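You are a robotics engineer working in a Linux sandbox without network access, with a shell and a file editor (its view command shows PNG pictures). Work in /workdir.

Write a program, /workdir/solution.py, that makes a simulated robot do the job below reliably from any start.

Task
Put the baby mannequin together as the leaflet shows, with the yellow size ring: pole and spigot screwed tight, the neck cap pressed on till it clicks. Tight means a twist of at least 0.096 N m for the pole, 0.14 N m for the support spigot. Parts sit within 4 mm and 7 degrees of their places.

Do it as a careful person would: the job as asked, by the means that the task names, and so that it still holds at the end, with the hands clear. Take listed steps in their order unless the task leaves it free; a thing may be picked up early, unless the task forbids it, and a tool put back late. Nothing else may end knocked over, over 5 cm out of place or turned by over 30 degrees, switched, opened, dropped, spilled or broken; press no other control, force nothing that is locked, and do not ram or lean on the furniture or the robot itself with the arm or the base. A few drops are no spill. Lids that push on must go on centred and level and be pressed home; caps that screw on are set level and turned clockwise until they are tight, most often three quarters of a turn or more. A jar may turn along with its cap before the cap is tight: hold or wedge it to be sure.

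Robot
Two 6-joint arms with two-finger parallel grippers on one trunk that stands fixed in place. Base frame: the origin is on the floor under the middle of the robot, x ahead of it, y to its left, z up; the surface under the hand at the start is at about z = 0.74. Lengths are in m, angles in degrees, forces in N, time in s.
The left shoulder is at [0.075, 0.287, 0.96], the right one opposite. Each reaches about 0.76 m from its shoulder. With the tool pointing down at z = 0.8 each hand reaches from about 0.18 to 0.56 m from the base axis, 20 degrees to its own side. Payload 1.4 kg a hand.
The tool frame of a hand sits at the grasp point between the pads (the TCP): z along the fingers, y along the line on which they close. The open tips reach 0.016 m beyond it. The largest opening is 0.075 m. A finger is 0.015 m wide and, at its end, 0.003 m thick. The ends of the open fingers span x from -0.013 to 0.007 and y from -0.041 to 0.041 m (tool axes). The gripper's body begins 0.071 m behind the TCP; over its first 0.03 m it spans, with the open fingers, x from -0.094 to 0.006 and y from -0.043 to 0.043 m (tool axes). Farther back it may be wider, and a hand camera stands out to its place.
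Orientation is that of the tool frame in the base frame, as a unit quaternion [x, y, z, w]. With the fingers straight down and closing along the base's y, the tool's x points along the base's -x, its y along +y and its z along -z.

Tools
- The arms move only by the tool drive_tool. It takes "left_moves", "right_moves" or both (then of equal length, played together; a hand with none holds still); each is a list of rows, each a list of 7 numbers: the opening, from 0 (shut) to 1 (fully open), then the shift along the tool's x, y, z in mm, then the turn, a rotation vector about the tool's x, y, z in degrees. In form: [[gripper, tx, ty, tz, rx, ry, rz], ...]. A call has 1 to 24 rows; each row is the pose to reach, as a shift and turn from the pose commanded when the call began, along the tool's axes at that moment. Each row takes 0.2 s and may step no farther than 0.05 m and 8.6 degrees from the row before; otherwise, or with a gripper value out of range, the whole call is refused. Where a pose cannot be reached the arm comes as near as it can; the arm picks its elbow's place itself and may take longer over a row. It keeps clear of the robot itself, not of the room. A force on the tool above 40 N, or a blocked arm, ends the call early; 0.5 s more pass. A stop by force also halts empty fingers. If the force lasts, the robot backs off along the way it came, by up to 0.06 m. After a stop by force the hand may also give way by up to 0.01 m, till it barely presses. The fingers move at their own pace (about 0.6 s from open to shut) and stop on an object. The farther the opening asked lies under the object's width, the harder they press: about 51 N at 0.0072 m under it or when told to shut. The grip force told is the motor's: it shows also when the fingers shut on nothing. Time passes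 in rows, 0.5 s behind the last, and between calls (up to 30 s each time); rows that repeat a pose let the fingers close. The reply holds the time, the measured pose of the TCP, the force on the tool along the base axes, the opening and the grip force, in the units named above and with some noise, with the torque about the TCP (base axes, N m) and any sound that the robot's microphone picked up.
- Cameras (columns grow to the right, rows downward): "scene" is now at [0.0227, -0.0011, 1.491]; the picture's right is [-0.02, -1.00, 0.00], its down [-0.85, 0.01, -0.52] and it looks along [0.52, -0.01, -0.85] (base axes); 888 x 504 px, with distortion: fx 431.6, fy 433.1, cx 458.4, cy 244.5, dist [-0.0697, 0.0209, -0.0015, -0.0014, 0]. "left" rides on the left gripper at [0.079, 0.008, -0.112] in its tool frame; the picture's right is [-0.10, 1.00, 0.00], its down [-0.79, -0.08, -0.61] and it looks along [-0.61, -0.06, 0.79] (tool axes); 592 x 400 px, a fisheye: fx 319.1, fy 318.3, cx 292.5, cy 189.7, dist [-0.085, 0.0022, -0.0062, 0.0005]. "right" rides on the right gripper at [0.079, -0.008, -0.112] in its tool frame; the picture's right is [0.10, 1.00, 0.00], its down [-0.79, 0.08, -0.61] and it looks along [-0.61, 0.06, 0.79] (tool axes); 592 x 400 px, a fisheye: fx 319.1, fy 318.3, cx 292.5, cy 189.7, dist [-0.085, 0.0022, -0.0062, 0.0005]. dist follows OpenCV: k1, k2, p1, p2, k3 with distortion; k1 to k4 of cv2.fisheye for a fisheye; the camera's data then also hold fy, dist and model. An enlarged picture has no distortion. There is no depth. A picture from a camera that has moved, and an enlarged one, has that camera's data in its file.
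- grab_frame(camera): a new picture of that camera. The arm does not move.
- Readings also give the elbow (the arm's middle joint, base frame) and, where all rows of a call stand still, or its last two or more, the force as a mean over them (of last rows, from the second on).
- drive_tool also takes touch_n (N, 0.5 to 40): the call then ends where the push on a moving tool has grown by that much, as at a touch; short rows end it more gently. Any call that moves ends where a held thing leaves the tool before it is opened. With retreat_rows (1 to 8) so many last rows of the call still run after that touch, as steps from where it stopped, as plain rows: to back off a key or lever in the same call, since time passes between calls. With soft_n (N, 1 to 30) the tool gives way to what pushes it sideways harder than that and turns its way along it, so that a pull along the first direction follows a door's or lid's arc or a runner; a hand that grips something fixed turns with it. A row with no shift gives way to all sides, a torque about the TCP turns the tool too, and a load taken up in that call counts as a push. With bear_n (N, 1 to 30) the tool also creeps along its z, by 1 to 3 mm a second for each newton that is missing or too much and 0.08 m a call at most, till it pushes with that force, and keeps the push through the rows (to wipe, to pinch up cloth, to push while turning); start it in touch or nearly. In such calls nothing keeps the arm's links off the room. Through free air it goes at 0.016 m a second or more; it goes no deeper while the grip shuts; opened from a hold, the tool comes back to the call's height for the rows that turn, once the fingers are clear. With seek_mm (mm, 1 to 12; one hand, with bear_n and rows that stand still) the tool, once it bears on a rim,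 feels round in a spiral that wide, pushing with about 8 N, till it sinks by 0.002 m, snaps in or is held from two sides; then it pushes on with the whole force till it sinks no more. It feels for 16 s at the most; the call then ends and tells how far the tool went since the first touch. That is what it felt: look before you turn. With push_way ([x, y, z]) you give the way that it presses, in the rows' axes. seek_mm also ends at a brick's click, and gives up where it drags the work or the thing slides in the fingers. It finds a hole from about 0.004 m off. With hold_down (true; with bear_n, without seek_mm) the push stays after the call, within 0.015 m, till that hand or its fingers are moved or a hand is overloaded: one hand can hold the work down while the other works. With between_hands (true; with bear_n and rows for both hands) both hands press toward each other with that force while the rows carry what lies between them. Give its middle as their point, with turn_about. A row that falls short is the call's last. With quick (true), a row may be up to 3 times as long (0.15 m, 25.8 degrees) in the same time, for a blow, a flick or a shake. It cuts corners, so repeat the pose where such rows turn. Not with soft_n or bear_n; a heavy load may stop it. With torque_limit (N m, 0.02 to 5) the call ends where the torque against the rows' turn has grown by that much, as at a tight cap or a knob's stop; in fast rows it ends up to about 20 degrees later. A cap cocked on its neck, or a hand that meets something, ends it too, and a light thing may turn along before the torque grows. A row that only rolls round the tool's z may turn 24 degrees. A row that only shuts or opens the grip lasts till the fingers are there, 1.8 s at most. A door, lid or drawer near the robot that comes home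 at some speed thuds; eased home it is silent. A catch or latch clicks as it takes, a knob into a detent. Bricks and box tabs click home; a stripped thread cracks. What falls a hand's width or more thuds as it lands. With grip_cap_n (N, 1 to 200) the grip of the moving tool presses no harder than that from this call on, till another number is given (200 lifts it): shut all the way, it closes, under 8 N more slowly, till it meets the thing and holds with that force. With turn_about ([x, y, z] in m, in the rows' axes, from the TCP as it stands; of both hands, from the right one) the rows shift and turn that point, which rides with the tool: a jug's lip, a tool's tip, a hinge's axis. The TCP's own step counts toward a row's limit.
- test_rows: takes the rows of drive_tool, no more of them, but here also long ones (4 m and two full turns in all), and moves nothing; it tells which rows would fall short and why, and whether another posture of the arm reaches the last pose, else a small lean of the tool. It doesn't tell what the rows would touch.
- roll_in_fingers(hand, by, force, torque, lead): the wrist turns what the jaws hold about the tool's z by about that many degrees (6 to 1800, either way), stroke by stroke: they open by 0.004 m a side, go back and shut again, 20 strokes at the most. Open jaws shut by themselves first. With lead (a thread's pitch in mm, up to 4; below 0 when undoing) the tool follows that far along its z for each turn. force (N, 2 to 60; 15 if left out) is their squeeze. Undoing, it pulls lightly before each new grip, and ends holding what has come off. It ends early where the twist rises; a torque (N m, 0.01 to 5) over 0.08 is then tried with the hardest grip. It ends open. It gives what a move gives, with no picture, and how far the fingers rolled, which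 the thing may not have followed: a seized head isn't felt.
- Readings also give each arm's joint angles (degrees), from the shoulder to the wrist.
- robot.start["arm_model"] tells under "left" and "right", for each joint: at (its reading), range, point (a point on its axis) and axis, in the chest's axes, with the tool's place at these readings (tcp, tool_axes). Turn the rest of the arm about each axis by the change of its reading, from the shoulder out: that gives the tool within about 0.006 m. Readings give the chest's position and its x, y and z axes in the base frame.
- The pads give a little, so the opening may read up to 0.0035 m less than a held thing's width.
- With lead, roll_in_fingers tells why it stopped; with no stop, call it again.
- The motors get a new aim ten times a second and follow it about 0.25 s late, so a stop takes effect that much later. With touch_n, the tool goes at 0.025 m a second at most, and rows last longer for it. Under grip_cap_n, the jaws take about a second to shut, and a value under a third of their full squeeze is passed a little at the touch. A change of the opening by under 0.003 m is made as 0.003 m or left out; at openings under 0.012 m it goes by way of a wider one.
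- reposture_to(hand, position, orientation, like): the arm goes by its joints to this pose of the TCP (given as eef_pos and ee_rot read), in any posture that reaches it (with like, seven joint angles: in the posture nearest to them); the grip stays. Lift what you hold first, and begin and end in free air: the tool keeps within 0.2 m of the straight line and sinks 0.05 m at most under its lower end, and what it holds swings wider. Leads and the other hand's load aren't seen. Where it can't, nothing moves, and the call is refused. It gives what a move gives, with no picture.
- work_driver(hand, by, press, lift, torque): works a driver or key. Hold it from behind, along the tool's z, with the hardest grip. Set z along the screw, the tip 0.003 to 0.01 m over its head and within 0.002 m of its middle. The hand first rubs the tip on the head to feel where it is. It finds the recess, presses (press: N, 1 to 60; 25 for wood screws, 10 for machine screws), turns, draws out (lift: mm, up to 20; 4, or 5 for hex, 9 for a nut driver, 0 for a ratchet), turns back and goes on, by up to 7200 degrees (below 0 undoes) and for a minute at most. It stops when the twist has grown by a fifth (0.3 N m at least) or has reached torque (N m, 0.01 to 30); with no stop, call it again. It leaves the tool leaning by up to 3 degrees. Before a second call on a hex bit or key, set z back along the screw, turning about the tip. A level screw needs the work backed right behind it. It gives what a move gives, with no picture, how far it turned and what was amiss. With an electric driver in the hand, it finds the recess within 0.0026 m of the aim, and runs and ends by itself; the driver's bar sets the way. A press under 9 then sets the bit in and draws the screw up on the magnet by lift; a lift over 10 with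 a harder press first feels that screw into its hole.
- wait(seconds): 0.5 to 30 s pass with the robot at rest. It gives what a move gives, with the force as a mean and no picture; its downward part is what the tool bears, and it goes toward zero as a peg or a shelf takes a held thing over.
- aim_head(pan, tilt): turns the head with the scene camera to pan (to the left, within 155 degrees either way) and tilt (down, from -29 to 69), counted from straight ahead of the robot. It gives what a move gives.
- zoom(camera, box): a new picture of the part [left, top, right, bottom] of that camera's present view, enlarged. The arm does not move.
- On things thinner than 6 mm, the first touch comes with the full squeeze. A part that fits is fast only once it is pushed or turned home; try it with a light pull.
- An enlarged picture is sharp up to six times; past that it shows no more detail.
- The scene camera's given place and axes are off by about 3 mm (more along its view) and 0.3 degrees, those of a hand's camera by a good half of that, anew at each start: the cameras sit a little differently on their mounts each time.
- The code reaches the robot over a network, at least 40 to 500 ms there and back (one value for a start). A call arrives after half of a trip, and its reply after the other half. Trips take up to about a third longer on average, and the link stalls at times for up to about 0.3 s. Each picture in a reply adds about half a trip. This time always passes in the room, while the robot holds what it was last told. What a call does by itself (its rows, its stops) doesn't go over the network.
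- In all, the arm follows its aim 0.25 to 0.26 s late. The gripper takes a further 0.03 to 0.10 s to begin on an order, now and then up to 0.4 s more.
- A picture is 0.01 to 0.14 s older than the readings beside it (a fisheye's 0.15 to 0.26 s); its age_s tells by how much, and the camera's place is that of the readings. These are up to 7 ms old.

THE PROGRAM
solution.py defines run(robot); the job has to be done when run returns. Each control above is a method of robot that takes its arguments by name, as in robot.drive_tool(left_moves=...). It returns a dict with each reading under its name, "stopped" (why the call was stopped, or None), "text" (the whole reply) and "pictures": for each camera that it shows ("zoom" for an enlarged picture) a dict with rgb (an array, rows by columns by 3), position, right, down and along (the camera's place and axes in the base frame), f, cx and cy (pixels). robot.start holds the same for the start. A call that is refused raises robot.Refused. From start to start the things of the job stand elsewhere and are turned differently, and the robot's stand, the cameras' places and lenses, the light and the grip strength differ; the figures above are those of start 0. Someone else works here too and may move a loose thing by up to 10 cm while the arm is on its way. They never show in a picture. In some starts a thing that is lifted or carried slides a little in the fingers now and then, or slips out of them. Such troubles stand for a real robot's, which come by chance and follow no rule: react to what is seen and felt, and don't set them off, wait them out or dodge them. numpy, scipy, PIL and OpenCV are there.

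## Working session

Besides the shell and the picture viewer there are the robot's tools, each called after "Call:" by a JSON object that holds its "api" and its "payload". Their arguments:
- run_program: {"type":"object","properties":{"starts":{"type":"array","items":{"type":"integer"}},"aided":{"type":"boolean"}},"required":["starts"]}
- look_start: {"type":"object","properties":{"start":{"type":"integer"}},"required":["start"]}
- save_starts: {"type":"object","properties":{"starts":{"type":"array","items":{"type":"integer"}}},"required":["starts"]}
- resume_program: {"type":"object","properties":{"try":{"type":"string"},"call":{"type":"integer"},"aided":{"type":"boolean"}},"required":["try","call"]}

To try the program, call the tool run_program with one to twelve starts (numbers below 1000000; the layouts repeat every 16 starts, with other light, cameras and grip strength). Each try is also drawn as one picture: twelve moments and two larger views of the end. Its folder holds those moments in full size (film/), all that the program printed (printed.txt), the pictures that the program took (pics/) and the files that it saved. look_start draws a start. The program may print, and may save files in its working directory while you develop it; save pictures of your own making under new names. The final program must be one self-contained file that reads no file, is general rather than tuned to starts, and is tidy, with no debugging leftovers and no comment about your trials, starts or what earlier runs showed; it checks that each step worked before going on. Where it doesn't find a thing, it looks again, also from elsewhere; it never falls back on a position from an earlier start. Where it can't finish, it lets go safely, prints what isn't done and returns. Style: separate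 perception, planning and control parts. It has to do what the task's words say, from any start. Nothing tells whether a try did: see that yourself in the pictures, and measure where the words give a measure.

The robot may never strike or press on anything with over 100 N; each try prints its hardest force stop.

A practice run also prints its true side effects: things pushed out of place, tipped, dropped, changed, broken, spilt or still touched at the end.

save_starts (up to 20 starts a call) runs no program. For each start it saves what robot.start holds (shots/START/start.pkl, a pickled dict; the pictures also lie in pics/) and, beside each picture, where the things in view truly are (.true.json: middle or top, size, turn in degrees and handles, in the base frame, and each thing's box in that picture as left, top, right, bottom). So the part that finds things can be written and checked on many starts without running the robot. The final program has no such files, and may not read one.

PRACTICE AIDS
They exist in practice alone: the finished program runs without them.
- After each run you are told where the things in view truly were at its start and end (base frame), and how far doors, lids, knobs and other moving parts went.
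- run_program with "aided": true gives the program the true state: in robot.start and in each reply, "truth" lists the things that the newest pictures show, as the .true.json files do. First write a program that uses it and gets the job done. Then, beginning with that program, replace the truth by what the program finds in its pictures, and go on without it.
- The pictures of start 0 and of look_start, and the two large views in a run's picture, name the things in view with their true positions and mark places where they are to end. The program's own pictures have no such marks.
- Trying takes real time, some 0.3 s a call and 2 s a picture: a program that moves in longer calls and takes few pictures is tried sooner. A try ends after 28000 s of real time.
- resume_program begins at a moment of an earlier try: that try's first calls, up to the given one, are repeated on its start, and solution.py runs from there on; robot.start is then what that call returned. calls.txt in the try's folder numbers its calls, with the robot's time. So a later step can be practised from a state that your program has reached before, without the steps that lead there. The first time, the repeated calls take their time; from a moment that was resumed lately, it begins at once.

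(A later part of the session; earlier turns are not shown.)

```bash
cd /workdir && cat src/00_head.py src/10_shapes.py src/15_parts.py src/16_rests.py
```

```text
"""Puts the baby mannequin together as its leaflet shows."""
import functools
import itertools

import cv2
import numpy as np
from scipy.sparse.csgraph import dijkstra
from scipy.spatial import cKDTree
from scipy.spatial.transform import Rotation

TABLE_Z = 0.74
MM = 0.001
DEG = np.pi / 180
EX, EY, UP = np.eye(3)
HANDS = ("left", "right")


class Trouble(Exception):
    """A step did not work out."""


# ======================================================================================
# Geometry
# ======================================================================================

def norm(v, axis=-1):
    return np.linalg.norm(v, axis=axis)


def unit(v):
    v = np.asarray(v, float)
    return v / np.maximum(norm(v), 1e-12)[..., None]


def rot(vector):
    return cv2.Rodrigues(np.asarray(vector, float))[0]


def rotvec(R):
    return Rotation.from_matrix(R).as_rotvec()


def pose(R=None, p=(0, 0, 0)):
    T = np.eye(4)
    if R is not None:
        T[:3, :3] = R
    T[:3, 3] = p
    return T


def shift(v):
    return pose(None, v)


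def turn(vector, about=(0, 0, 0)):
    R = rot(vector)
    return pose(R, about - R @ about)


def inv(T):
    return pose(T[:3, :3].T, -T[:3, :3].T @ T[:3, 3])


def apply(T, points):
    return np.asarray(points) @ T[:3, :3].T + T[:3, 3]


def twist(T):
    return np.r_[T[:3, 3], rotvec(T[:3, :3])]


def untwist(v):
    return pose(rot(v[3:]), v[:3])


def angle(a, b):
    return np.arctan2(norm(np.cross(a, b)), np.dot(a, b))


def swing(a, b):
    """The rotation vector of the shortest turn from direction a to direction b."""
    return unit(np.cross(a, b)) * angle(a, b)


def blend(A, B, t):
    R = A[:3, :3] @ rot(t * rotvec(A[:3, :3].T @ B[:3, :3]))
    return pose(R, (1 - t) * A[:3, 3] + t * B[:3, 3])


def heading(azimuth):
    return np.array([np.cos(azimuth), np.sin(azimuth), 0.0])


def wrap(a, period=2 * np.pi):
    return (a + period / 2) % period - period / 2


def yaw_of(T):
    return np.arctan2(T[1, 0], T[0, 0])


# ======================================================================================
# Shapes of the things (all measures in mm)
# ======================================================================================

TABLE, CREAM, WOOD, YELLOW, BLUE, BOARD, BLACK, STEEL, PAPER, OTHER = range(10)


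def loft(material, sections, sides=32, power=2.0, at=np.eye(4)):
    """A solid through sections (radius, z) or (half length, half width, z), from below."""
    t = np.arange(sides) * 2 * np.pi / sides
    x, y = (np.sign(c) * np.abs(c) ** (2 / power) for c in (np.cos(t), np.sin(t)))
    rings = [np.c_[s[0] * x, s[-2] * y, np.full(sides, s[-1])] for s in sections]
    return material, apply(at, np.array(rings) * MM)


def rod(material, sections, **more):
    """A loft that is closed at both ends."""
    return loft(material, [(0, sections[0][-1]), *sections, (0, sections[-1][-1])], **more)


def block(material, sections, x=0.0, y=0.0, at=np.eye(4)):
    """A solid through rectangular sections (half length, half width, z) round (x, y)."""
    sections = [(0, 0, sections[0][2]), *sections, (0, 0, sections[-1][2])]
    corners = ((1, 1), (-1, 1), (-1, -1), (1, -1))
    rings = [[(x + i * a, y + j * b, z) for i, j in corners] for a, b, z in sections]
    return material, apply(at, np.array(rings) * MM)


def box(material, xs, ys, zs, at=np.eye(4)):
    a, b = (xs[1] - xs[0]) / 2, (ys[1] - ys[0]) / 2
    return block(material, [(a, b, z) for z in zs], np.mean(xs), np.mean(ys), at)


class Shape:
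    """A mesh of four-sided faces that knows its outline from any viewpoint."""

    def __init__(self, *solids):
        quads, materials, owners, edges, pairs = [], [], [], [], []
        for number, (material, rings) in enumerate(solids):
            low, high = rings[:-1], rings[1:]
            faces = np.stack([low, np.roll(low, -1, 1), np.roll(high, -1, 1), high], 2)
            faces = faces.reshape(-1, 4, 3)
            sides = {}
            for i, face in enumerate(np.round(faces * 1e6).astype(int).tolist(), len(owners)):
                for k in range(4):
                    a, b = tuple(face[k - 1]), tuple(face[k])
                    if a != b:
                        sides.setdefault((min(a, b), max(a, b)), []).append(i)
            edges += [ends for ends, both in sides.items() if len(both) == 2]
            pairs += [both for both in sides.values() if len(both) == 2]
            quads.append(faces)
            materials += [material] * len(faces)
            owners += [number] * len(faces)
        self.solids = [rings.reshape(-1, 3) for _, rings in solids]
        self.quads = q = np.concatenate(quads)
        self.material, self.owner = np.array(materials), np.array(owners)
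        self.edges, self.pairs = np.array(edges) * 1e-6, np.array(pairs)
        areas = np.cross(q[:, 2] - q[:, 0], q[:, 3] - q[:, 1]) / 2
        self.normals, self.areas, self.middles = unit(areas), norm(areas), q.mean(1)
        bend = (self.normals[self.pairs[:, 0]] * self.normals[self.pairs[:, 1]]).sum(1)
        self.sharp = bend < np.where(self.material[self.pairs[:, 0]] == CREAM, 0.45, 0.65)
        self.corners = np.unique(q.reshape(-1, 3).round(6), axis=0)
        self.centre = (self.corners.min(0) + self.corners.max(0)) / 2
        self.radius = norm(self.corners - self.centre).max()

    def cast(self, eye, rays):
        """Distance along each unit ray to the first face, and that face (-1: none)."""
        depth, face = np.full(len(rays), np.inf), np.full(len(rays), -1)
        along = rays @ (self.centre - eye)
        near = np.flatnonzero(norm(self.centre - eye) ** 2 - np.maximum(along, 0) ** 2
                              < self.radius ** 2)
        if len(near):
            height = ((self.middles - eye) * self.normals).sum(1)
            front = np.flatnonzero(height < 0)
            q = self.quads[front] - eye
            walls = np.cross(q, np.roll(q, -1, 1)).astype(np.float32)
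            d = rays[near].astype(np.float32)
            inside = d @ walls[:, 0].T <= 1e-10
            for k in (1, 2, 3):
                inside &= d @ walls[:, k].T <= 1e-10
            i, j = np.nonzero(inside)
            i, j = near[i], front[j]
            t = height[j] / np.minimum((rays[i] * self.normals[j]).sum(1), -1e-9)
            order = np.argsort(-t)
            depth[i[order]], face[i[order]] = t[order], j[order]
        return depth, face

    def outline(self, eye, step):
        """Points on the silhouette and the creases, their directions, and which are creases."""
        front = ((eye - self.middles) * self.normals).sum(1) > 0
        a, b = front[self.pairs].T
        chosen = np.flatnonzero((a != b) | (self.sharp & a))
        start, run = self.edges[chosen, 0], np.diff(self.edges[chosen], axis=1)[:, 0]
        lengths = norm(np.cross(run, unit(start - eye)))
        ends = np.cumsum(lengths)
        marks = np.arange(step / 2, ends[-1], step) if len(ends) else np.zeros(0)
        i = np.searchsorted(ends, marks)
        points = start[i] + run[i] * (1 - (ends[i] - marks) / lengths[i])[:, None]
        return points, unit(run[i]), (a & b)[chosen[i]]

    def surface(self, count):
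        """Points spread over the faces, and the face of each."""
        ends = np.cumsum(self.areas)
        faces = np.searchsorted(ends, (np.arange(count) + 0.5) * ends[-1] / count)
        s, t = ((np.arange(count)[:, None] * [0.7549, 0.5698]) % 1).T[:, :, None]
        q = self.quads[faces]
        t = np.where(norm(q[:, 0] - q[:, 1])[:, None] < 1e-9, np.sqrt(t), t)
        t = np.where(norm(q[:, 2] - q[:, 3])[:, None] < 1e-9, 1 - np.sqrt(t), t)
        low, high = q[:, 0] + s * (q[:, 1] - q[:, 0]), q[:, 3] + s * (q[:, 2] - q[:, 3])
        return low + t * (high - low), faces



@functools.cache
def cloud(shape, spacing=2.5 * MM):
    return shape.surface(min(int(shape.areas.sum() / spacing ** 2), 20000))[0]

def ring(material, sections, sides=32):
    return loft(material, sections + sections[:1], sides)


def torso(sections):
    return rod(CREAM, sections, sides=48, power=2.4)


def tenon(z):
    return block(WOOD, [(25, 14, z), (25, 14, z + 19.7), (22.1, 11.1, z + 24)])


def slots(x, top):
    """The two upright T-slots on opposite sides, their back faces at a distance x."""
    walls = []
    for at in (np.eye(4), turn(UP * np.pi)):
        walls += [box(STEEL, (x - 3, x), (-14, 14), (top - 35, top), at),
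                  box(STEEL, (x, x + 7.9), (-14, 14), (top - 35, top - 31), at)]
        for side in (1, -1):
            walls += [box(STEEL, (x, x + 7.9), sorted((side * 8.5, side * 14)), (top - 31, top), at),
                      box(STEEL, (x + 5, x + 7.9), sorted((side * 4.5, side * 8.5)), (top - 31, top), at)]
    return walls


# The sections of a mannequin arm: offset from the tab's face, half length, half width, height.
LIMB = np.array([(59.8, 15.5, 16.9, -106.5), (55.2, 18.9, 19.8, -89), (41.9, 22.3, 23.2, -39.4),
                 (31.4, 24.2, 25.2, -1), (29.1, 22.5, 23.9, 17.5), (25.1, 17.2, 20.1, 30.2),
                 (18.6, 9, 11.7, 38.7)])


def limb():
    material, rings = rod(CREAM, LIMB[:, 1:].tolist(), sides=24)
    rings[:, :, 0] += np.r_[LIMB[0, 0], LIMB[:, 0], LIMB[-1, 0]][:, None] * MM
    return material, rings


def stud(z, top):
    return rod(STEEL, [(3.4, z), (3.4, top - 2), (2.2, top)], sides=16)


SHAPES = {
    "foot": Shape(rod(BLACK, [(85, 0), (85, 8.5), (83.8, 10)], sides=64),
                  rod(STEEL, [(11.8, 10), (11.8, 22)]), stud(22, 33)),
    "cover": Shape(ring(STEEL, [(12.5, 0), (27, 0), (27, 9), (20, 9), (20, 12), (12.5, 12)], 40)),
    "pole": Shape(loft(STEEL, [(0, 14), (4.2, 14), (4.2, 0), (8.9, 0), (8.9, 55), (0, 55)]), stud(55, 66)),
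    "yellow": Shape(ring(YELLOW, [(9.4, 0), (17, 0), (17, 18), (9.4, 18)])),
    "blue": Shape(ring(BLUE, [(9.4, 0), (17, 0), (17, 18), (9.4, 18)])),
    "spigot": Shape(loft(BLACK, [(0, 12), (4.2, 12), (4.2, 0), (13.4, 0), (13.4, 20), (0, 20)]),
                    rod(STEEL, [(10, 20), (10, 49.8), (6.6, 54)])),
    "hip": Shape(torso([(77.7, 55.3, 62), (78.3, 58.1, 79.5), (75.3, 59.3, 110.3)]), tenon(110.3),
                 *[rod(CREAM, [(28.9, 32.8, 0), (31.4, 44.3, 62)], at=shift(EX * side * 47 * MM))
                   for side in (1, -1)]),
    "waist": Shape(torso([(75.1, 59, 0), (74.7, 60.1, 25), (73.4, 59.2, 50), (72.3, 57.3, 70.3)]),
                   tenon(70.3)),
    "chest": Shape(torso([(72.2, 57.2, 0), (73.3, 55.4, 29), (74.4, 50.3, 60), (74.1, 43.2, 82.4),
                          (69.4, 38.2, 95.4), (38.9, 28.1, 115.3)]),
                   rod(WOOD, [(14.9, 115.3), (14.9, 132.8), (12.1, 137)]), *slots(75.3, 85)),
    "arm": Shape(limb(), box(STEEL, (0, 3), (-7.4, 7.4), (0, 27))),
    "neck": Shape(rod(CREAM, [(27.1, 0), (26.8, 34)], sides=40),
                  rod(STEEL, [(5.9, 34), (5.9, 41.6), (4.5, 43)], sides=20)),
    "cap": Shape(rod(WOOD, [(27.5, 0), (27.5, 9.7)], sides=40),
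                 rod(WOOD, [(10, 9.7), (10, 15), (11.5, 18), (12.2, 21), (11.5, 24.2), (10.3, 27)], sides=24)),
    "board": Shape(box(BOARD, (-70, 70), (-30, 30), (0, 11.2)),
                   *[rod(BOARD, [(3.8, 11.2), (3.8, 23), (2.8, 24)], sides=16, at=shift(EX * side * 38 * MM))
                     for side in (1, -1)]),
    "holder": Shape(box(BLACK, (-60, 60), (-45, 45), (0, 6.3)),
                    box(BLACK, (-11.4, 11.4), (-13.2, 13.2), (6.3, 148.6)), *slots(16, 155)),
    "leaflet": Shape(box(PAPER, (0, 3), (-213, 213), (2, 306), turn(EY * 31 * DEG)),
                     box(PAPER, (0, 190), (-213, 213), (0, 3))),
}

MASSES = {"foot": 0.8, "cover": 0.05, "pole": 0.05, "yellow": 0.01, "spigot": 0.05, "hip": 0.2, "waist": 0.15,
          "chest": 0.2, "arm": 0.05, "neck": 0.02, "cap": 0.02}

# The sections of a finger in the tool frame: z, from x, to x, thickness.
FINGER = np.array([(-54, -60, 12, 18.5), (-40, -42.3, 10.7, 14.4), (-20, -31, 8.7, 8), (0, -18.4, 6.5, 4.8),
                   (13, -7.6, 6.2, 3.2), (16, -4.4, 6.1, 2.3)])


def finger(side):
    """One finger with its gripping face at y = 0."""
    rings = [[(high, t, z), (low, t, z), (low, 0, z), (high, 0, z)] for z, low, high, t in FINGER]
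    rings = np.array([[np.mean(rings[0], 0)] * 4, *rings, [np.mean(rings[-1], 0)] * 4]) * MM
    return Shape((BLACK, rings if side > 0 else (rings * [1, -1, 1])[:, ::-1]))


def resting(shape, down):
    """The pose in which a shape lies on the table with this side down, its middle over the origin."""
    R = rot(swing(down, -UP)) if down[2] < 0.999 else rot(EX * np.pi)
    middle = R @ shape.centre
    return pose(R, (-middle[0], -middle[1], TABLE_Z - (shape.corners @ R[2]).min()))


def lying(shape, roll):
    """The same for a long shape that lies on its side, rolled so far."""
    downs = [heading(roll) * np.cos(a) + UP * np.sin(a) for a in np.arange(-35, 36) * DEG]
    weight = np.average(shape.middles, 0, shape.areas)
    return resting(shape, min(downs, key=lambda down: ((shape.corners - weight) @ down).max()))


RESTS = {name: [resting(SHAPES[name], -UP)] for name in SHAPES}
RESTS.update({name: [lying(SHAPES[name], 0)] for name in ("pole", "spigot")})
RESTS["arm"] = [lying(SHAPES["arm"], roll * DEG) for roll in range(0, 360, 30)]

# In how many ways a thing that is not round looks the same about its z.
SYMMETRY = {"hip": 2, "waist": 2, "chest": 2, "board": 2, "holder": 2, "arm": 1, "leaflet": 1}
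LYING = ("arm", "pole", "spigot")
FLAT = ("foot", "holder", "board", "yellow", "blue", "cover")
```

```bash
cd /workdir && cat src/20_fit.py src/40_kin.py
```

```text
# ======================================================================================
# Perception: fitting shapes to the edges in pictures
# ======================================================================================

# Usual colour of each material as (warmth = log R/B, log brightness), the table's being zero.
TONES = np.array([(0, 0), (0.7, 0.25), (1.5, -0.1), (2.0, 0.3), (-0.6, -0.5), (1.15, 0.2),
                  (0.4, -0.8), (0.3, 0.0), (0.45, 0.3), (0.4, -0.3)])


class Frame:
    """A pose, given in a parent frame, that fits may correct."""

    def __init__(self, T, parent=None):
        self.T, self.parent = np.array(T, float), parent

    def chain(self):
        return [self] + (self.parent.chain() if self.parent else [])

    def world(self):
        return self.parent.world() @ self.T if self.parent else self.T.copy()

    def join(self, parent):
        """Stays where it is, but moves with this parent from now on."""
        self.T, self.parent = inv(parent.world()) @ self.world() if parent else self.world(), parent


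class Body(Frame):
    def __init__(self, name, shape, T, parent=None):
        super().__init__(T, parent)
        self.name, self.shape = name, shape
        self.spread = np.diag(np.repeat([2 * MM, 2 * DEG], 3) ** 2)

    def middle(self):
        return apply(self.world(), self.shape.centre)

    def loosen(self, shifts, turns):
        """Sets how far its middle may be off along the base's axes (mm), and turned about them."""
        A = np.kron(np.eye(2), self.world()[:3, :3].T)
        A[:3, 3:] = np.cross(self.shape.centre, A[3:, 3:].T).T
        self.spread = (A * np.r_[np.ones(3) * shifts * MM, np.ones(3) * turns * DEG] ** 2) @ A.T


def tones_of(rgb):
    """Warmth, brightness, greenness and glare of each pixel."""
    r, g, b = cv2.split(cv2.GaussianBlur(np.log(rgb.astype(np.float32) + 10), (0, 0), 0.6))
    return cv2.merge([r - b, (r + g + b) / 3, g - (r + b) / 2, ((r - 5.52) / 0.04).clip(0, 1)])


class View(Frame):
    """One picture with its lens; the frame is the camera's (x right, y down, z ahead)."""

    def __init__(self, picture, T=None, parent=None):
        super().__init__(self.told(picture) if T is None else T, parent)
        self.f = np.array([picture["f"], picture.get("fy", picture["f"])])
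        self.c = np.array([picture["cx"], picture["cy"]])
        self.model, self.dist = picture.get("model"), picture.get("dist")
        self.size = np.array(picture["rgb"].shape[1::-1])
        self.tones, self.screens = tones_of(picture["rgb"]), []

    @staticmethod
    def told(picture):
        axes = np.c_[picture["right"], picture["down"], picture["along"]]
        return pose(Rotation.from_matrix(axes).as_matrix(), picture["position"])

    def eye(self):
        return self.world()[:3, 3]

    def distort(self, x, y, z):
        k = self.dist
        if self.model == "fisheye":
            r = np.maximum(np.hypot(x, y), 1e-9)
            t = np.minimum(np.arctan2(r, z), 1.35)
            s = t * (1 + t * t * (k[0] + t * t * (k[1] + t * t * (k[2] + t * t * k[3])))) / r
            return np.stack([x * s, y * s], -1)
        z = np.maximum(z, 1e-4)
        a, b = x / z, y / z
        if self.model == "radial":
            r2 = np.minimum(a * a + b * b, 4)
            g = 1 + k[0] * r2 + k[1] * r2 * r2
            a, b = (a * g + 2 * k[2] * a * b + k[3] * (r2 + 2 * a * a),
                    b * g + k[2] * (r2 + 2 * b * b) + 2 * k[3] * a * b)
        return np.stack([a, b], -1)

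    def project(self, points):
        local = apply(inv(self.world()), points)
        return self.distort(*np.moveaxis(local, -1, 0)) * self.f + self.c

    def rays(self, pixels):
        goal = (np.asarray(pixels, float) - self.c) / self.f

        def direction(p):
            if self.model != "fisheye":
                return unit(np.concatenate([p, np.ones_like(p[..., :1])], -1))
            t = norm(p)[..., None]
            return np.concatenate([unit(p) * np.sin(t), np.cos(t)], -1)

        guess = goal.copy()
        for _ in range(8 if self.model else 0):
            guess += goal - self.distort(*np.moveaxis(direction(guess), -1, 0))
        return direction(guess) @ self.world()[:3, :3].T

    def on_level(self, pixels, z):
        rays, eye = self.rays(pixels), self.eye()
        return eye + rays * ((z - eye[2]) / np.minimum(rays[..., 2], -1e-3))[..., None]

    def shows(self, pixels, margin=0):
        inside = ((pixels >= margin) & (pixels <= self.size - 1 - margin)).all(-1)
        return inside & (norm(pixels - self.c) < 290) if self.model == "fisheye" else inside

    def sample(self, pixels):
        return cv2.remap(self.tones, pixels.astype(np.float32), None, cv2.INTER_LINEAR,
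                         borderMode=cv2.BORDER_REPLICATE)

    def freeze(self):
        """Stays true to the moment it was taken, wherever the hands go."""
        self.join(None)
        self.screens = [Body(b.name, b.shape, b.world()) for b in self.screens]
        return self

    def sharpen(self, volume, enlargements, f=1400.0):
        """Becomes a sharp view of a volume, pieced together from enlargements of its parts."""
        local = apply(inv(self.world()), volume)
        spots = local[:, :2] / local[:, 2:] * f
        low, size = spots.min(0), np.ptp(spots, axis=0).astype(int)
        u, v = np.meshgrid(*(np.arange(n, dtype=np.float32) + np.float32(a) for n, a in zip(size, low)))
        self.tones = self.sample(self.distort(u, v, f) * self.f + self.c)
        self.f, self.c, self.size, self.model = np.full(2, f), -low, size, None
        for picture in enlargements:
            k, tones = f / picture["f"], tones_of(picture["rgb"])
            placing = np.c_[np.eye(2) * k, self.c - k * np.array([picture["cx"], picture["cy"]])]
            plain = cv2.warpAffine(self.tones, placing, tones.shape[1::-1], flags=cv2.WARP_INVERSE_MAP)[::9, ::9]
            tones[..., :3] += np.median((plain - tones[::9, ::9])[plain[..., 1] > 0], 0)[:3]
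            cv2.warpAffine(tones, placing, size.tolist(), self.tones, borderMode=cv2.BORDER_TRANSPARENT)


def first_hit(eye, rays, bodies):
    """Depth, material and the body's number (-1: none) for rays from one eye."""
    depth = np.full(len(rays), np.inf)
    material = np.where(rays[:, 2] < -0.1, TABLE, OTHER)
    owner = np.full(len(rays), -1)
    for number, body in enumerate(bodies):
        back = inv(body.world())
        t, face = body.shape.cast(apply(back, eye), rays @ back[:3, :3].T)
        nearer = t < depth
        depth[nearer], owner[nearer] = t[nearer], number
        material[nearer] = body.shape.material[face[nearer]]
    return depth, material, owner


class Edges:
    """A body's outline in one view, and how much each spot across it looks like that edge."""

    def __init__(self, view, body, scenery, reach, count):
        self.view, self.body = view, body
        T, eye = body.world(), view.eye()
        self.scale = view.f[0] / max(norm(body.middle() - eye), 0.05)
        step = max(4 / self.scale, 9 * body.shape.radius / count)
        local, run, crease = body.shape.outline(apply(inv(T), eye), step)
        points = apply(T, local)
        pixels = view.project(points)
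        along = unit(view.project(points + run @ T[:3, :3].T * 1e-4) - pixels)
        across = along[:, ::-1] * [1, -1]
        keep = view.shows(pixels, 3)
        local, points, pixels, along, across, crease = (
            a[keep] for a in (local, points, pixels, along, across, crease))
        self.count = 0
        if not len(local):
            return
        rays = view.rays(np.r_[pixels - 1.5 * across, pixels + 1.5 * across])
        bodies = [body] + [b for b in scenery + view.screens if b is not body]
        depth, material, owner = (a.reshape(2, -1) for a in first_hit(eye, rays, bodies))
        own_depth = norm(points - eye)
        slack = 0.6 * MM + 4 / self.scale
        keep = (depth.max(0) > own_depth - slack) & (owner == 0).any(0)
        keep &= ~((owner > 0) & (depth < own_depth - slack - 2 * MM)).any(0)
        self.local, self.pixels, self.across = local[keep], pixels[keep], across[keep]
        self.material, self.crease = material[:, keep], crease[keep]
        self.count = len(self.local)
        if self.count:
            self._measure(along[keep], float(np.clip(reach * self.scale, 3, 90)))

    def _measure(self, along, reach):
        self.pitch = max(0.5, reach / 24)
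        n, w = int(np.ceil(reach / self.pitch)), 3
        marks = np.arange(-n - w, n + w + 1) * self.pitch
        line = self.pixels[:, None] + self.across[:, None] * marks[:, None]
        spread = max(1.0, self.pitch)
        profile = sum(self.view.sample(line + along[:, None] * k * spread) for k in (-2, -1, 0, 1, 2))
        length = 2 * n + 1
        jump = sum(weight * (profile[:, w + k:w + k + length] - profile[:, w - k:w - k + length])
                   for k, weight in ((1, 0.45), (2, 0.35), (3, 0.2))) / 5
        before, after = self.material
        expected = TONES[after] - TONES[before]
        vague = np.isin(self.material, (STEEL, OTHER)).any(0)
        warm = np.where(vague, np.abs(expected[:, 0]) > 0.8, np.abs(expected[:, 0]) > 0.25)
        light = ~vague & (np.abs(expected[:, 1]) > 0.6)
        size = np.hypot(jump[..., 0], jump[..., 1])
        agreement = (jump[..., :2] * unit(np.sign(expected) * np.c_[warm, 0.7 * light])[:, None]).sum(2)
        strength = np.where((warm | light)[:, None], np.minimum(size, 2 * agreement), size).clip(0)
        full = np.where(warm | light, 0.22, 0.1)[:, None]
        left, mid, right = strength[:, :-2], strength[:, 1:-1], strength[:, 2:]
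        peak = (mid >= left) & (mid > right) & self.view.shows(line[:, w + 1:-w - 1], 2)
        between = 0.5 * (left - right) / np.minimum(left - 2 * mid + right, -1e-6)
        score = np.where(peak, mid ** 3 / (mid ** 3 + full ** 3) * (1 + 0.5 * np.minimum(mid, 1)), 0)
        best = np.argsort(-score, axis=1)[:, :5]
        self.score = np.take_along_axis(score, best, 1)
        self.offset = np.take_along_axis(marks[w + 1:-w - 1] + between.clip(-1, 1) * self.pitch, best, 1)
        self.trust = np.where((self.material == STEEL).any(0) & ~warm, 0.5, 1.0)

    def pull(self, sigma):
        """World points, their gradients, and how far and how surely the edges pull them."""
        points = apply(self.body.world(), self.local)
        pixels = self.view.project(points + np.r_[np.zeros((1, 3)), np.eye(3) * 1e-5][:, None])
        place = ((pixels - self.pixels) * self.across).sum(2)
        gap = self.offset - place[0][:, None]
        likely = self.score * np.exp(-0.5 * (gap / sigma) ** 2)
        total = likely.sum(1) + 1e-12
        self.found = total / (total + 0.15)
        self.gap = (likely * gap).sum(1) / total
        return points, (place[1:] - place[0]).T / 1e-5, self.gap, self.found * self.trust


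class Prior:
    """Lets a fit move a frame: spreads along and about its own axes, or a full covariance."""

    def __init__(self, frame, spread, T=None):
        spread = np.asarray(spread, float)
        self.frame, self.T = frame, frame.T.copy() if T is None else T
        self.information = np.diag(spread ** -2.0) if spread.ndim == 1 else np.linalg.inv(spread)

    def miss(self):
        return twist(inv(self.T) @ self.frame.T)


class Fit:
    """Moves the frames that have priors till the bodies' outlines lie on the views' edges."""

    def __init__(self, views, bodies, priors, scenery=(), reach=8 * MM, count=150, finest=0.8):
        self.priors = priors
        scenery = list(bodies) + [b for b in scenery if b not in bodies]
        while True:
            self.edges = [Edges(v, b, scenery, reach, count) for v in views for b in bodies]
            self.edges = [e for e in self.edges if e.count]
            for share in (0.5, 0.5, 0.35, 0.35, 0.25, 0.25, 0.18):
                self._step(share * reach, finest)
            if reach * 0.18 * max([e.scale for e in self.edges] + [0]) < finest:
                break
            reach *= 0.36

    def _step(self, width, finest):
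        n = 6 * len(self.priors)
        H, g = np.zeros((n, n)), np.zeros(n)
        for e in self.edges:
            sigma = max(width * e.scale, finest)
            points, gradient, gap, weight = e.pull(sigma)
            J = np.zeros((len(points), n))
            for i, prior in enumerate(self.priors):
                sign = (prior.frame in e.body.chain()) - (prior.frame in e.view.chain())
                if sign:
                    W = prior.frame.world()
                    local = gradient @ W[:3, :3]
                    J[:, 6 * i:6 * i + 6] = sign * np.c_[local, np.cross(apply(inv(W), points), local)]
            weight = weight / (sigma ** 2 + (0.25 * MM * e.scale) ** 2)
            H += (J.T * weight) @ J
            g += J.T @ (weight * gap)
        self.evidence = H.copy()
        for i, prior in enumerate(self.priors):
            span = slice(6 * i, 6 * i + 6)
            H[span, span] += prior.information
            g[span] -= prior.information @ prior.miss()
        self.covariance = np.linalg.inv(H)
        for prior, move in zip(self.priors, (self.covariance @ g).reshape(-1, 6)):
            prior.frame.T = prior.frame.T @ untwist(move)

    def spread_of(self, frame):
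        i = 6 * [prior.frame for prior in self.priors].index(frame)
        return self.covariance[i:i + 6, i:i + 6]

    def support(self, body=None, view=None):
        """The share of the visible outline that was found, and how many points that is."""
        chosen = [e for e in self.edges if body in (None, e.body) and view in (None, e.view)]
        found = sum((e.found * e.trust).sum() for e in chosen)
        return found / max(sum(e.trust.sum() for e in chosen), 1), found


# ======================================================================================
# Planning: the arm's linkage
# ======================================================================================

def rotations(axis, angles):
    """Rotation matrices about one axis, for an array of angles."""
    K = np.cross(np.eye(3), axis)
    angles = np.asarray(angles)[..., None, None]
    return np.eye(3) + np.sin(angles) * K + (1 - np.cos(angles)) * (K @ K)


def poses(R, p):
    T = np.zeros(np.broadcast_shapes(R.shape[:-2], np.shape(p)[:-1]) + (4, 4))
    T[..., :3, :3], T[..., :3, 3], T[..., 3, 3] = R, p, 1
    return T


def leaning(azimuth, tilt):
    """The tool's axes when it points down, tipped by tilt toward azimuth, its camera behind."""
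    return rotations(UP, azimuth) @ rotations(EY, -np.asarray(tilt)) @ np.diag([-1.0, 1, -1])


class Linkage:
    """The six joints of one arm, about its shoulder. Works on single postures and on arrays."""
    POINTS = np.array([(0, 0, 0), (20, 0, 0), (20, 0, 264), (-40, 0, 509), (-40, 0, 583), (-40, 0, 583)]) * MM
    TCP = np.array([44, 0, 166.3]) * MM

    def __init__(self, side, ranges):
        self.side = side
        self.low, self.high = np.radians(np.delete(np.array(ranges), 2, 0)).T
        self.axes = np.array([-side * UP, EY, EY, EY, -side * EX, EY])
        self.rest = np.array([[1.0, 0, 0], [0, 0, -side], [0, side, 0]])
        self.tool = pose(self.rest, self.POINTS[5] + self.rest @ self.TCP)

    def frames(self, q):
        """How each of the six links has moved from its place at all angles zero."""
        q, T, links = np.asarray(q), np.eye(4), []
        for i, (point, axis) in enumerate(zip(self.POINTS, self.axes)):
            R = rotations(axis, q[..., i])
            T = T @ poses(R, point - R @ point)
            links.append(T)
        return links

    def forward(self, q):
        return self.frames(q)[5] @ self.tool

    def jacobian(self, q):
        links = self.frames(q)
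        tcp = (links[5] @ self.tool)[:3, 3]
        axes = np.array([T[:3, :3] @ axis for T, axis in zip(links, self.axes)])
        points = np.array([apply(T, point) for T, point in zip(links, self.POINTS)])
        return np.r_[np.cross(axes, tcp - points).T, axes.T]

    def inverse(self, T):
        """The posture with the elbow up; not a number where the pose is out of reach."""
        R = T[..., :3, :3]
        wrist = T[..., :3, 3] - R @ self.TCP
        azimuth = np.arctan2(wrist[..., 1], wrist[..., 0])
        M = rotations(UP, -azimuth) @ R @ self.rest.T
        s = -self.side
        pitch = np.arctan2(M[..., 0, 1] * s, M[..., 2, 1] * s) % (2 * np.pi)
        roll = np.arctan2(M[..., 1, 0] * s, -M[..., 1, 2] * s)
        (_, shoulder, elbow, knuckle, centre, _) = self.POINTS
        upper, fore, last = norm(elbow - shoulder), norm(knuckle - elbow), norm(centre - knuckle)
        x = np.hypot(wrist[..., 0], wrist[..., 1]) - shoulder[0] - last * np.sin(pitch)
        z = wrist[..., 2] - last * np.cos(pitch)
        c = (x * x + z * z - upper ** 2 - fore ** 2) / (2 * upper * fore)
        bend = np.arccos(np.where(np.abs(c) <= 1, c, np.nan))
        lift = np.arctan2(x, z) - np.arctan2(fore * np.sin(bend), upper + fore * c)
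        bend = bend + angle(knuckle - elbow, UP)
        return np.stack([s * azimuth, lift, bend, pitch - lift - bend,
                         np.arccos(np.clip(M[..., 1, 1], -1, 1)), roll], -1)

    def margin(self, q):
        """How far a posture is from the joints' ends and from the stretched arm."""
        ends = np.minimum(q - self.low, self.high - q).min(-1)
        return np.nan_to_num(np.minimum(ends, (q[..., 2] - 24 * DEG) / 2), nan=-1.0)

    def weight(self, q):
        """Roughly the torque that gravity puts on each joint."""
        links = self.frames(q)
        masses = [(1, (20, 0, 130), 1.4), (2, (-20, 0, 390), 1.0), (3, (-40, 0, 565), 0.8),
                  (5, (-40, -81 * self.side, 583), 0.6)]
        torques = np.zeros(6)
        for link, centre, mass in masses:
            centre = apply(links[link], np.array(centre) * MM)
            for j in range(link + 1):
                lever = centre - apply(links[j], self.POINTS[j])
                torques[j] += np.cross(lever, -9.81 * mass * UP) @ links[j][:3, :3] @ self.axes[j]
        return torques
```

```bash
cd /workdir && cat src/45_hand.py src/47_cell.py
```

```text
# ======================================================================================
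# Perception: where a hand truly is
# ======================================================================================

def balls(*rows):
    return np.array(rows, float).reshape(-1, 4) * MM


def chain_of_balls(a, b, radius, count):
    return balls(*[(*p, radius) for p in np.linspace(a, b, count)])


# Balls (x, y, z, radius) that cover the links, the gripper's body and one finger.
LINK_BALLS = {1: chain_of_balls((20, 0, 100), (20, 0, 264), 48, 4),
              2: chain_of_balls((-40, 0, 290), (-40, 0, 509), 42, 7),
              3: balls((-40, 0, 545, 38), (-40, 0, 583, 38), (-70, 0, 583, 38), (-100, 0, 583, 38))}
PALM_BALLS = np.r_[balls(*[(x, y, -88, 19) for x in (-77, -44, -11) for y in (-27, 0, 27)]),
                   balls((-44, 0, -115, 36), (-44, 0, -145, 36), (79, 0, -112, 24)),
                   chain_of_balls((0, 0, -130), (55, 0, -125), 14, 4)]
FINGER_BALLS = np.concatenate([chain_of_balls((low + r, r, z), (6.5 - r, r, z), r, count)
                               for z, low, r, count in ((14, -5, 1.8, 3), (9, -9.5, 2, 4), (3, -14, 2.3, 4),
                                                        (-4, -19, 2.7, 4), (-12, -25, 3.4, 4),
                                                        (-22, -32, 4.5, 4), (-33, -40, 6, 4),
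                                                        (-46, -56, 8.5, 4), (-62, -94, 12, 5))])
FINGERS = {side: finger(side) for side in (1, -1)}
PALM = Shape(box(BLACK, (-94, 12), (-62, 62), (-100, -55)),
             rod(BLACK, [(38, -200), (38, -100)], sides=12, at=shift(EX * -44 * MM)))
CAMERA = Shape(box(BLACK, (62, 96), (-24, 24), (-130, -94)), box(BLACK, (-10, 62), (-14, 14), (-142, -114)))
LINKS = {1: Shape(rod(OTHER, [(50, 0), (50, 310)], sides=10, at=shift(EX * 20 * MM))),
         2: Shape(rod(OTHER, [(46, 250), (46, 550)], sides=10, at=shift(EX * -40 * MM))),
         3: Shape(box(OTHER, (-130, 0), (-40, 40), (509, 622)))}
OPEN = 0.075


def tool_balls(opening):
    side = FINGER_BALLS + (0, min(opening, OPEN) / 2, 0, 0)
    return np.r_[PALM_BALLS, side, side * (1, -1, 1, 1)]


class Hand:
    """An arm's readings, and a running estimate of how the true arm differs from them.

    The differences are: an offset of each joint, a shift and turn of the shoulder, the joints'
    give under weight, their backlash, a shift of the tool, and a rest that fades with travel.
    """
    OFFSET, SHOULDER, GIVE, LASH, TOOL, REST = (slice(6 * i, 6 * i + 6) for i in range(6))
    USUAL = np.r_[0, 0.008, -0.005, 0.045, 0, 0, 0.011, 0, -0.003, 0, -0.018, 0,
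                  0, 0.001, 0.001, 0.011, 0.011, 0, -0.0023, -0.0015, 0, -0.0013, -0.002, -0.0015,
                  np.zeros(12)]
    SPREAD = np.r_[0.015, 0.018, 0.02, 0.035, 0.035, 0.04, 0.008, 0.005, 0.005, 0.005, 0.008, 0.004,
                   1e-6, 0.001, 0.002, 0.008, 0.008, 1e-6, [0.001] * 6,
                   [0.0007] * 3, [0.003] * 3, [0.001] * 3, [0.003] * 3]

    def __init__(self, name, start):
        self.name, self.side = name, 1 if name == "left" else -1
        self.linkage = Linkage(self.side, start["arm_model"][name]["range"])
        self.shoulder = shift(np.round(start["chest position"], 3) + (0.06, 0.3 * self.side, 0))
        self.errors, self.covariance = self.USUAL.copy(), np.diag(self.SPREAD ** 2)
        self.q, self.lash, self.load = None, np.zeros(6), None
        self.tool = Frame(np.eye(4))
        self.fingers = [Body("finger", FINGERS[side], np.eye(4), self.tool) for side in (1, -1)]
        self.palm = Body("palm", PALM, np.eye(4), self.tool)
        self.camera = Body("camera", CAMERA, np.eye(4), self.tool)
        self.links = {i: Body("link", shape, np.eye(4)) for i, shape in LINKS.items()}
        self.read(start)
        self.mount = inv(self.told(self.q)) @ View.told(start["pictures"][name])

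    def told(self, q):
        """The tool's pose as the motors give it."""
        return self.shoulder @ self.linkage.forward(q)

    def read(self, reply):
        """Takes in a reply, merging its joint angles and its tool pose."""
        q = np.radians(np.delete(reply[self.name + "_joint angles"], 2))
        T, J = self.told(q), self.linkage.jacobian(q)
        R = Rotation.from_quat(reply[self.name + "_ee_rot"]).as_matrix()
        miss = np.r_[reply[self.name + "_eef_pos"] - T[:3, 3], rotvec(R @ T[:3, :3].T)]
        weights = np.repeat([0.12 * MM, 0.06 * DEG], 3) ** -2.0
        q += np.linalg.solve((J.T * weights) @ J + np.eye(6) / (0.06 * DEG) ** 2, J.T @ (weights * miss))
        if self.q is not None:
            step = q - self.q
            self.lash = np.clip(self.lash + step / (0.15 * DEG), -1, 1)
            fade = np.ones(len(self.errors))
            fade[self.REST] = np.exp(-max(np.abs(step).max() - 0.1 * DEG, 0) / 0.5)
            self.errors *= fade
            self.covariance = self.covariance * np.outer(fade, fade) + np.diag((1 - fade ** 2) * self.SPREAD ** 2)
        self.q, self.width = q, reply[self.name + "_width"]
        self.squeeze = reply[self.name + "_finger_force"]
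        self.force = np.array(reply.get(self.name + "_mean force", reply[self.name + "_force"]))
        self._place()

    def _place(self):
        self.tool.T = self.true(self.q)
        for body, side in zip(self.fingers, (1, -1)):
            body.T = shift(EY * side * self.width / 2)
        frames = self.linkage.frames(self.actual())
        for i, body in self.links.items():
            body.T = self.base() @ frames[i]

    def bodies(self):
        return [*self.fingers, self.palm, self.camera, *self.links.values()]

    def base(self):
        return self.shoulder @ untwist(self.errors[self.SHOULDER])

    def bias(self, q):
        """The true joint angles less the read ones."""
        e = self.errors
        return e[self.OFFSET] + e[self.GIVE] * self.torque(q) + e[self.LASH] * self.lash

    def torque(self, q):
        return self.linkage.weight(q) + self.load_torque(q)

    def load_torque(self, q):
        """What the weight of the thing held puts on the joints."""
        if self.load is None:
            return np.zeros(6)
        lever = self.linkage.forward(q)[:3, :3] @ apply(self.load.T, self.load.shape.centre)
        weight = -9.81 * MASSES[self.load.name] * UP
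        return self.linkage.jacobian(q).T @ np.r_[weight, np.cross(lever, weight)]

    def jacobian(self, point):
        """How a point of the tool shifts, and how the tool turns, with each joint."""
        J = np.kron(np.eye(2), self.base()[:3, :3]) @ self.linkage.jacobian(self.actual())
        J[:3] += np.cross(J[3:].T, self.tool.T[:3, :3] @ np.asarray(point, float)).T
        return J

    def true(self, q):
        e = self.errors
        return self.base() @ self.linkage.forward(q + self.bias(q)) @ untwist(e[self.TOOL] + e[self.REST])

    def rough(self, T):
        """The true joint angles for true tool poses."""
        return self.linkage.inverse(inv(self.base()) @ T)

    def solve(self, T):
        """The readings at which the tool truly has this pose."""
        e = self.errors
        actual = self.rough(T @ inv(untwist(e[self.TOOL] + e[self.REST])))
        if self.margin(actual) < -0.5 * DEG:
            raise Trouble("a pose is out of reach")
        return actual - self.bias(actual - self.bias(actual))

    def margin(self, actual):
        return self.linkage.margin(actual - self.errors[self.OFFSET])

    def _sensitivity(self):
        """How the tool's pose, along its own axes, depends on the differences."""
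        actual, base = self.actual(), np.eye(6)
        T = self.linkage.forward(actual)
        J = self.linkage.jacobian(actual)
        base[:3, 3:] = np.cross(np.eye(3), T[:3, 3]).T
        into_tool = np.kron(np.eye(2), T[:3, :3].T)
        return np.c_[into_tool @ np.c_[J, base, J * self.torque(self.q), J * self.lash], np.eye(6), np.eye(6)]

    def prior(self):
        G = self._sensitivity()
        return Prior(self.tool, G @ self.covariance @ G.T + np.diag(np.repeat([0.2 * MM, 0.04 * DEG], 3) ** 2))

    def learn(self, prior, spread):
        """Takes in the pose, and its covariance, that a fit has given the tool."""
        gain = self.covariance @ self._sensitivity().T @ prior.information
        self.errors = self.errors + gain @ prior.miss()
        self.covariance = self.covariance - gain @ (np.linalg.inv(prior.information) - spread) @ gain.T
        self._place()

    def doubt(self):
        """How far off the estimate of the grasp point may be."""
        G = self._sensitivity()[:3]
        return np.sqrt(np.trace(G @ self.covariance @ G.T))

    def actual(self):
        return self.q + self.bias(self.q)

    def balls(self, actual, on_tool):
        """The centres of the balls that cover the arm at true joint angles, and their radii."""
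        frames = self.linkage.frames(actual)
        sets = [(frames[i], b) for i, b in LINK_BALLS.items()] + [(frames[5] @ self.linkage.tool, on_tool)]
        centres = [b[:, :3] @ np.swapaxes(T[..., :3, :3], -1, -2) + T[..., None, :3, 3] for T, b in sets]
        return apply(self.base(), np.concatenate(centres, -2)), np.concatenate([b[:, 3] for _, b in sets])

# ======================================================================================
# Perception: keeping track of the hands and the things
# ======================================================================================

class Cell:
    """The robot, its cameras, and what is known about the things before it."""

    WORKPLACE = np.array(list(itertools.product((0.24, 0.85), (-0.58, 0.7), (TABLE_Z, 0.88))))
    LARGE = ("hip", "waist", "chest", "foot", "holder", "board")
    SMALL = ("arm", "arm", "neck", "cap", "yellow", "blue", "cover", "spigot", "pole")

    def __init__(self, robot):
        self.robot = robot
        self.hands = [Hand(name, robot.start) for name in HANDS]
        self.things = []
        self.head = self.table = None
        self.lenses = {name: View(picture) for name, picture in robot.start["pictures"].items()}

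    def call(self, control, **arguments):
        reply = getattr(self.robot, control)(**arguments)
        for hand in self.hands:
            hand.read(reply)
        return reply

    def named(self, name):
        return [body for body in self.things if body.name == name]

    def other(self, hand):
        return self.hands[1 - self.hands.index(hand)]

    def view(self, hand=None, point=None, span=None):
        """A picture by a hand's camera or the head's; enlarged if a point and its span are given."""
        camera = hand.name if hand else "scene"
        lens = self.lenses[camera]
        lens.T, lens.parent = (hand.mount, hand.tool) if hand else (np.eye(4), self.head)
        if point is None:
            picture = self.robot.grab_frame(camera=camera)["pictures"][camera]
        else:
            half = np.clip(span / 2 * lens.f[0] / norm(point - lens.eye()), 42, 150)
            half = half * (np.ones(2) if hand else lens.size / lens.size[1])
            middle = np.clip(lens.project(point), half, lens.size - half)
            frame = np.r_[middle - half, middle + half].astype(int).tolist()
            picture = self.robot.zoom(camera=camera, box=frame)["pictures"]["zoom"]
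        view = View(picture, lens.T, lens.parent)
        view.screens = [body for h in self.hands for body in h.bodies()
                        if not (h is hand and (body is h.camera or body.name == "link"))]
        return view

    def overview(self):
        """A sharp view of the whole workplace by the head's camera."""
        view = self.view()
        pixels = view.project(self.WORKPLACE)
        size = (view.size * view.f[0] / 1500).astype(int)
        low, high = np.maximum(pixels.min(0), 0), np.minimum(pixels.max(0), view.size) - size
        corners = [np.linspace(a, b, int((b - a) / (0.85 * n)) + 2).astype(int) for a, b, n in zip(low, high, size)]
        view.sharpen(self.WORKPLACE, [self.robot.zoom(camera="scene", box=np.r_[c, c + size].tolist())["pictures"]["zoom"]
                                      for c in itertools.product(*corners)])
        return view

    def survey(self):
        """Maps the table, finds the things on it, and from their sizes how the head's camera sits."""
        self.head = Frame(View.told(self.robot.grab_frame(camera="scene")["pictures"]["scene"]))
        plain, view = self.view(), self.overview()
        self.table = Table(plain)
        search = Search([plain], self.table, [])
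        search.gather(["leaflet"], 0.3)
        search = Search([view], self.table, search.known)
        search.gather(self.LARGE, 0.35)
        self.things = search.known
        marks = self.marks()
        for body in marks:
            body.loosen((10, 10, 0.05), (0.02, 0.02, 3))
        priors = [Prior(self.head, np.r_[4 * MM, 4 * MM, 8 * MM, np.full(3, 0.35 * DEG)])]
        Fit([view], marks, priors + [Prior(b, b.spread) for b in marks], self.things, 4 * MM)
        for body in marks:
            body.loosen((0.5, 0.5, 0.2), (0.2, 0.2, 0.5))
        self.table.mark_clutter(Evidence(view, self.table, self.things))
        self.seek([view], self.SMALL)
        return view.freeze()

    def seek(self, views, names):
        """Finds things of these names, one for each, that the views show and that are not known yet."""
        search = Search(views, self.table, self.things)
        left = search.gather(names)
        self.things = search.known
        return left, self.table.hideouts(search)

    def marks(self):
        """The things that stand firm at well-known places."""
        return [b for b in self.things if b.name not in LYING + ("leaflet",)
                and not any(hand.tool in b.chain() for hand in self.hands)]

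    def observe(self, views, loose=(), hands=(), reach=5 * MM, marks=None, count=150):
        """Fits the loose things and the hands to the views; the marks stay where they are."""
        marks = [b for b in (self.things if marks is None else marks) if b not in loose]
        by_hand = [hand.prior() for hand in hands]
        priors = by_hand + [Prior(body, body.spread) for body in loose]
        fit = Fit(views, list(loose) + marks, priors, self.things, reach, count)
        for hand, prior in zip(hands, by_hand):
            hand.learn(prior, fit.spread_of(hand.tool))
        for body in loose:
            body.spread = fit.spread_of(body) + np.diag(np.repeat([0.3 * MM, 0.3 * DEG], 3) ** 2)
        return fit

    def locate(self, hand):
        """Finds where a hand truly is from its camera's view of the things."""
        view = self.view(hand)
        marks = self.marks()
        reach = float(np.clip(2.5 * hand.doubt(), 4 * MM, 40 * MM))
        prior = hand.prior()
        fit = Fit([view], marks, [prior], self.things, reach, 60)
        fit = Fit([view], marks, [prior], self.things, 3 * MM, 100)
        share, amount = fit.support()
        if share < 0.55 or amount < 60:
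            hand.tool.T = prior.T
            return None
        hand.learn(prior, fit.spread_of(hand.tool))
        return view.freeze()

    def find_mount(self, hand):
        """Finds how the camera sits on the hand from its view of the fingers."""
        view = self.view(hand)
        view.screens = [hand.palm]
        fit = Fit([view], hand.fingers, [Prior(view, np.repeat([1.7 * MM, 0.17 * DEG], 3))], (), 6 * MM, 200)
        if fit.support()[0] > 0.55:
            hand.mount = view.T
        return fit.support()[0] > 0.55
```

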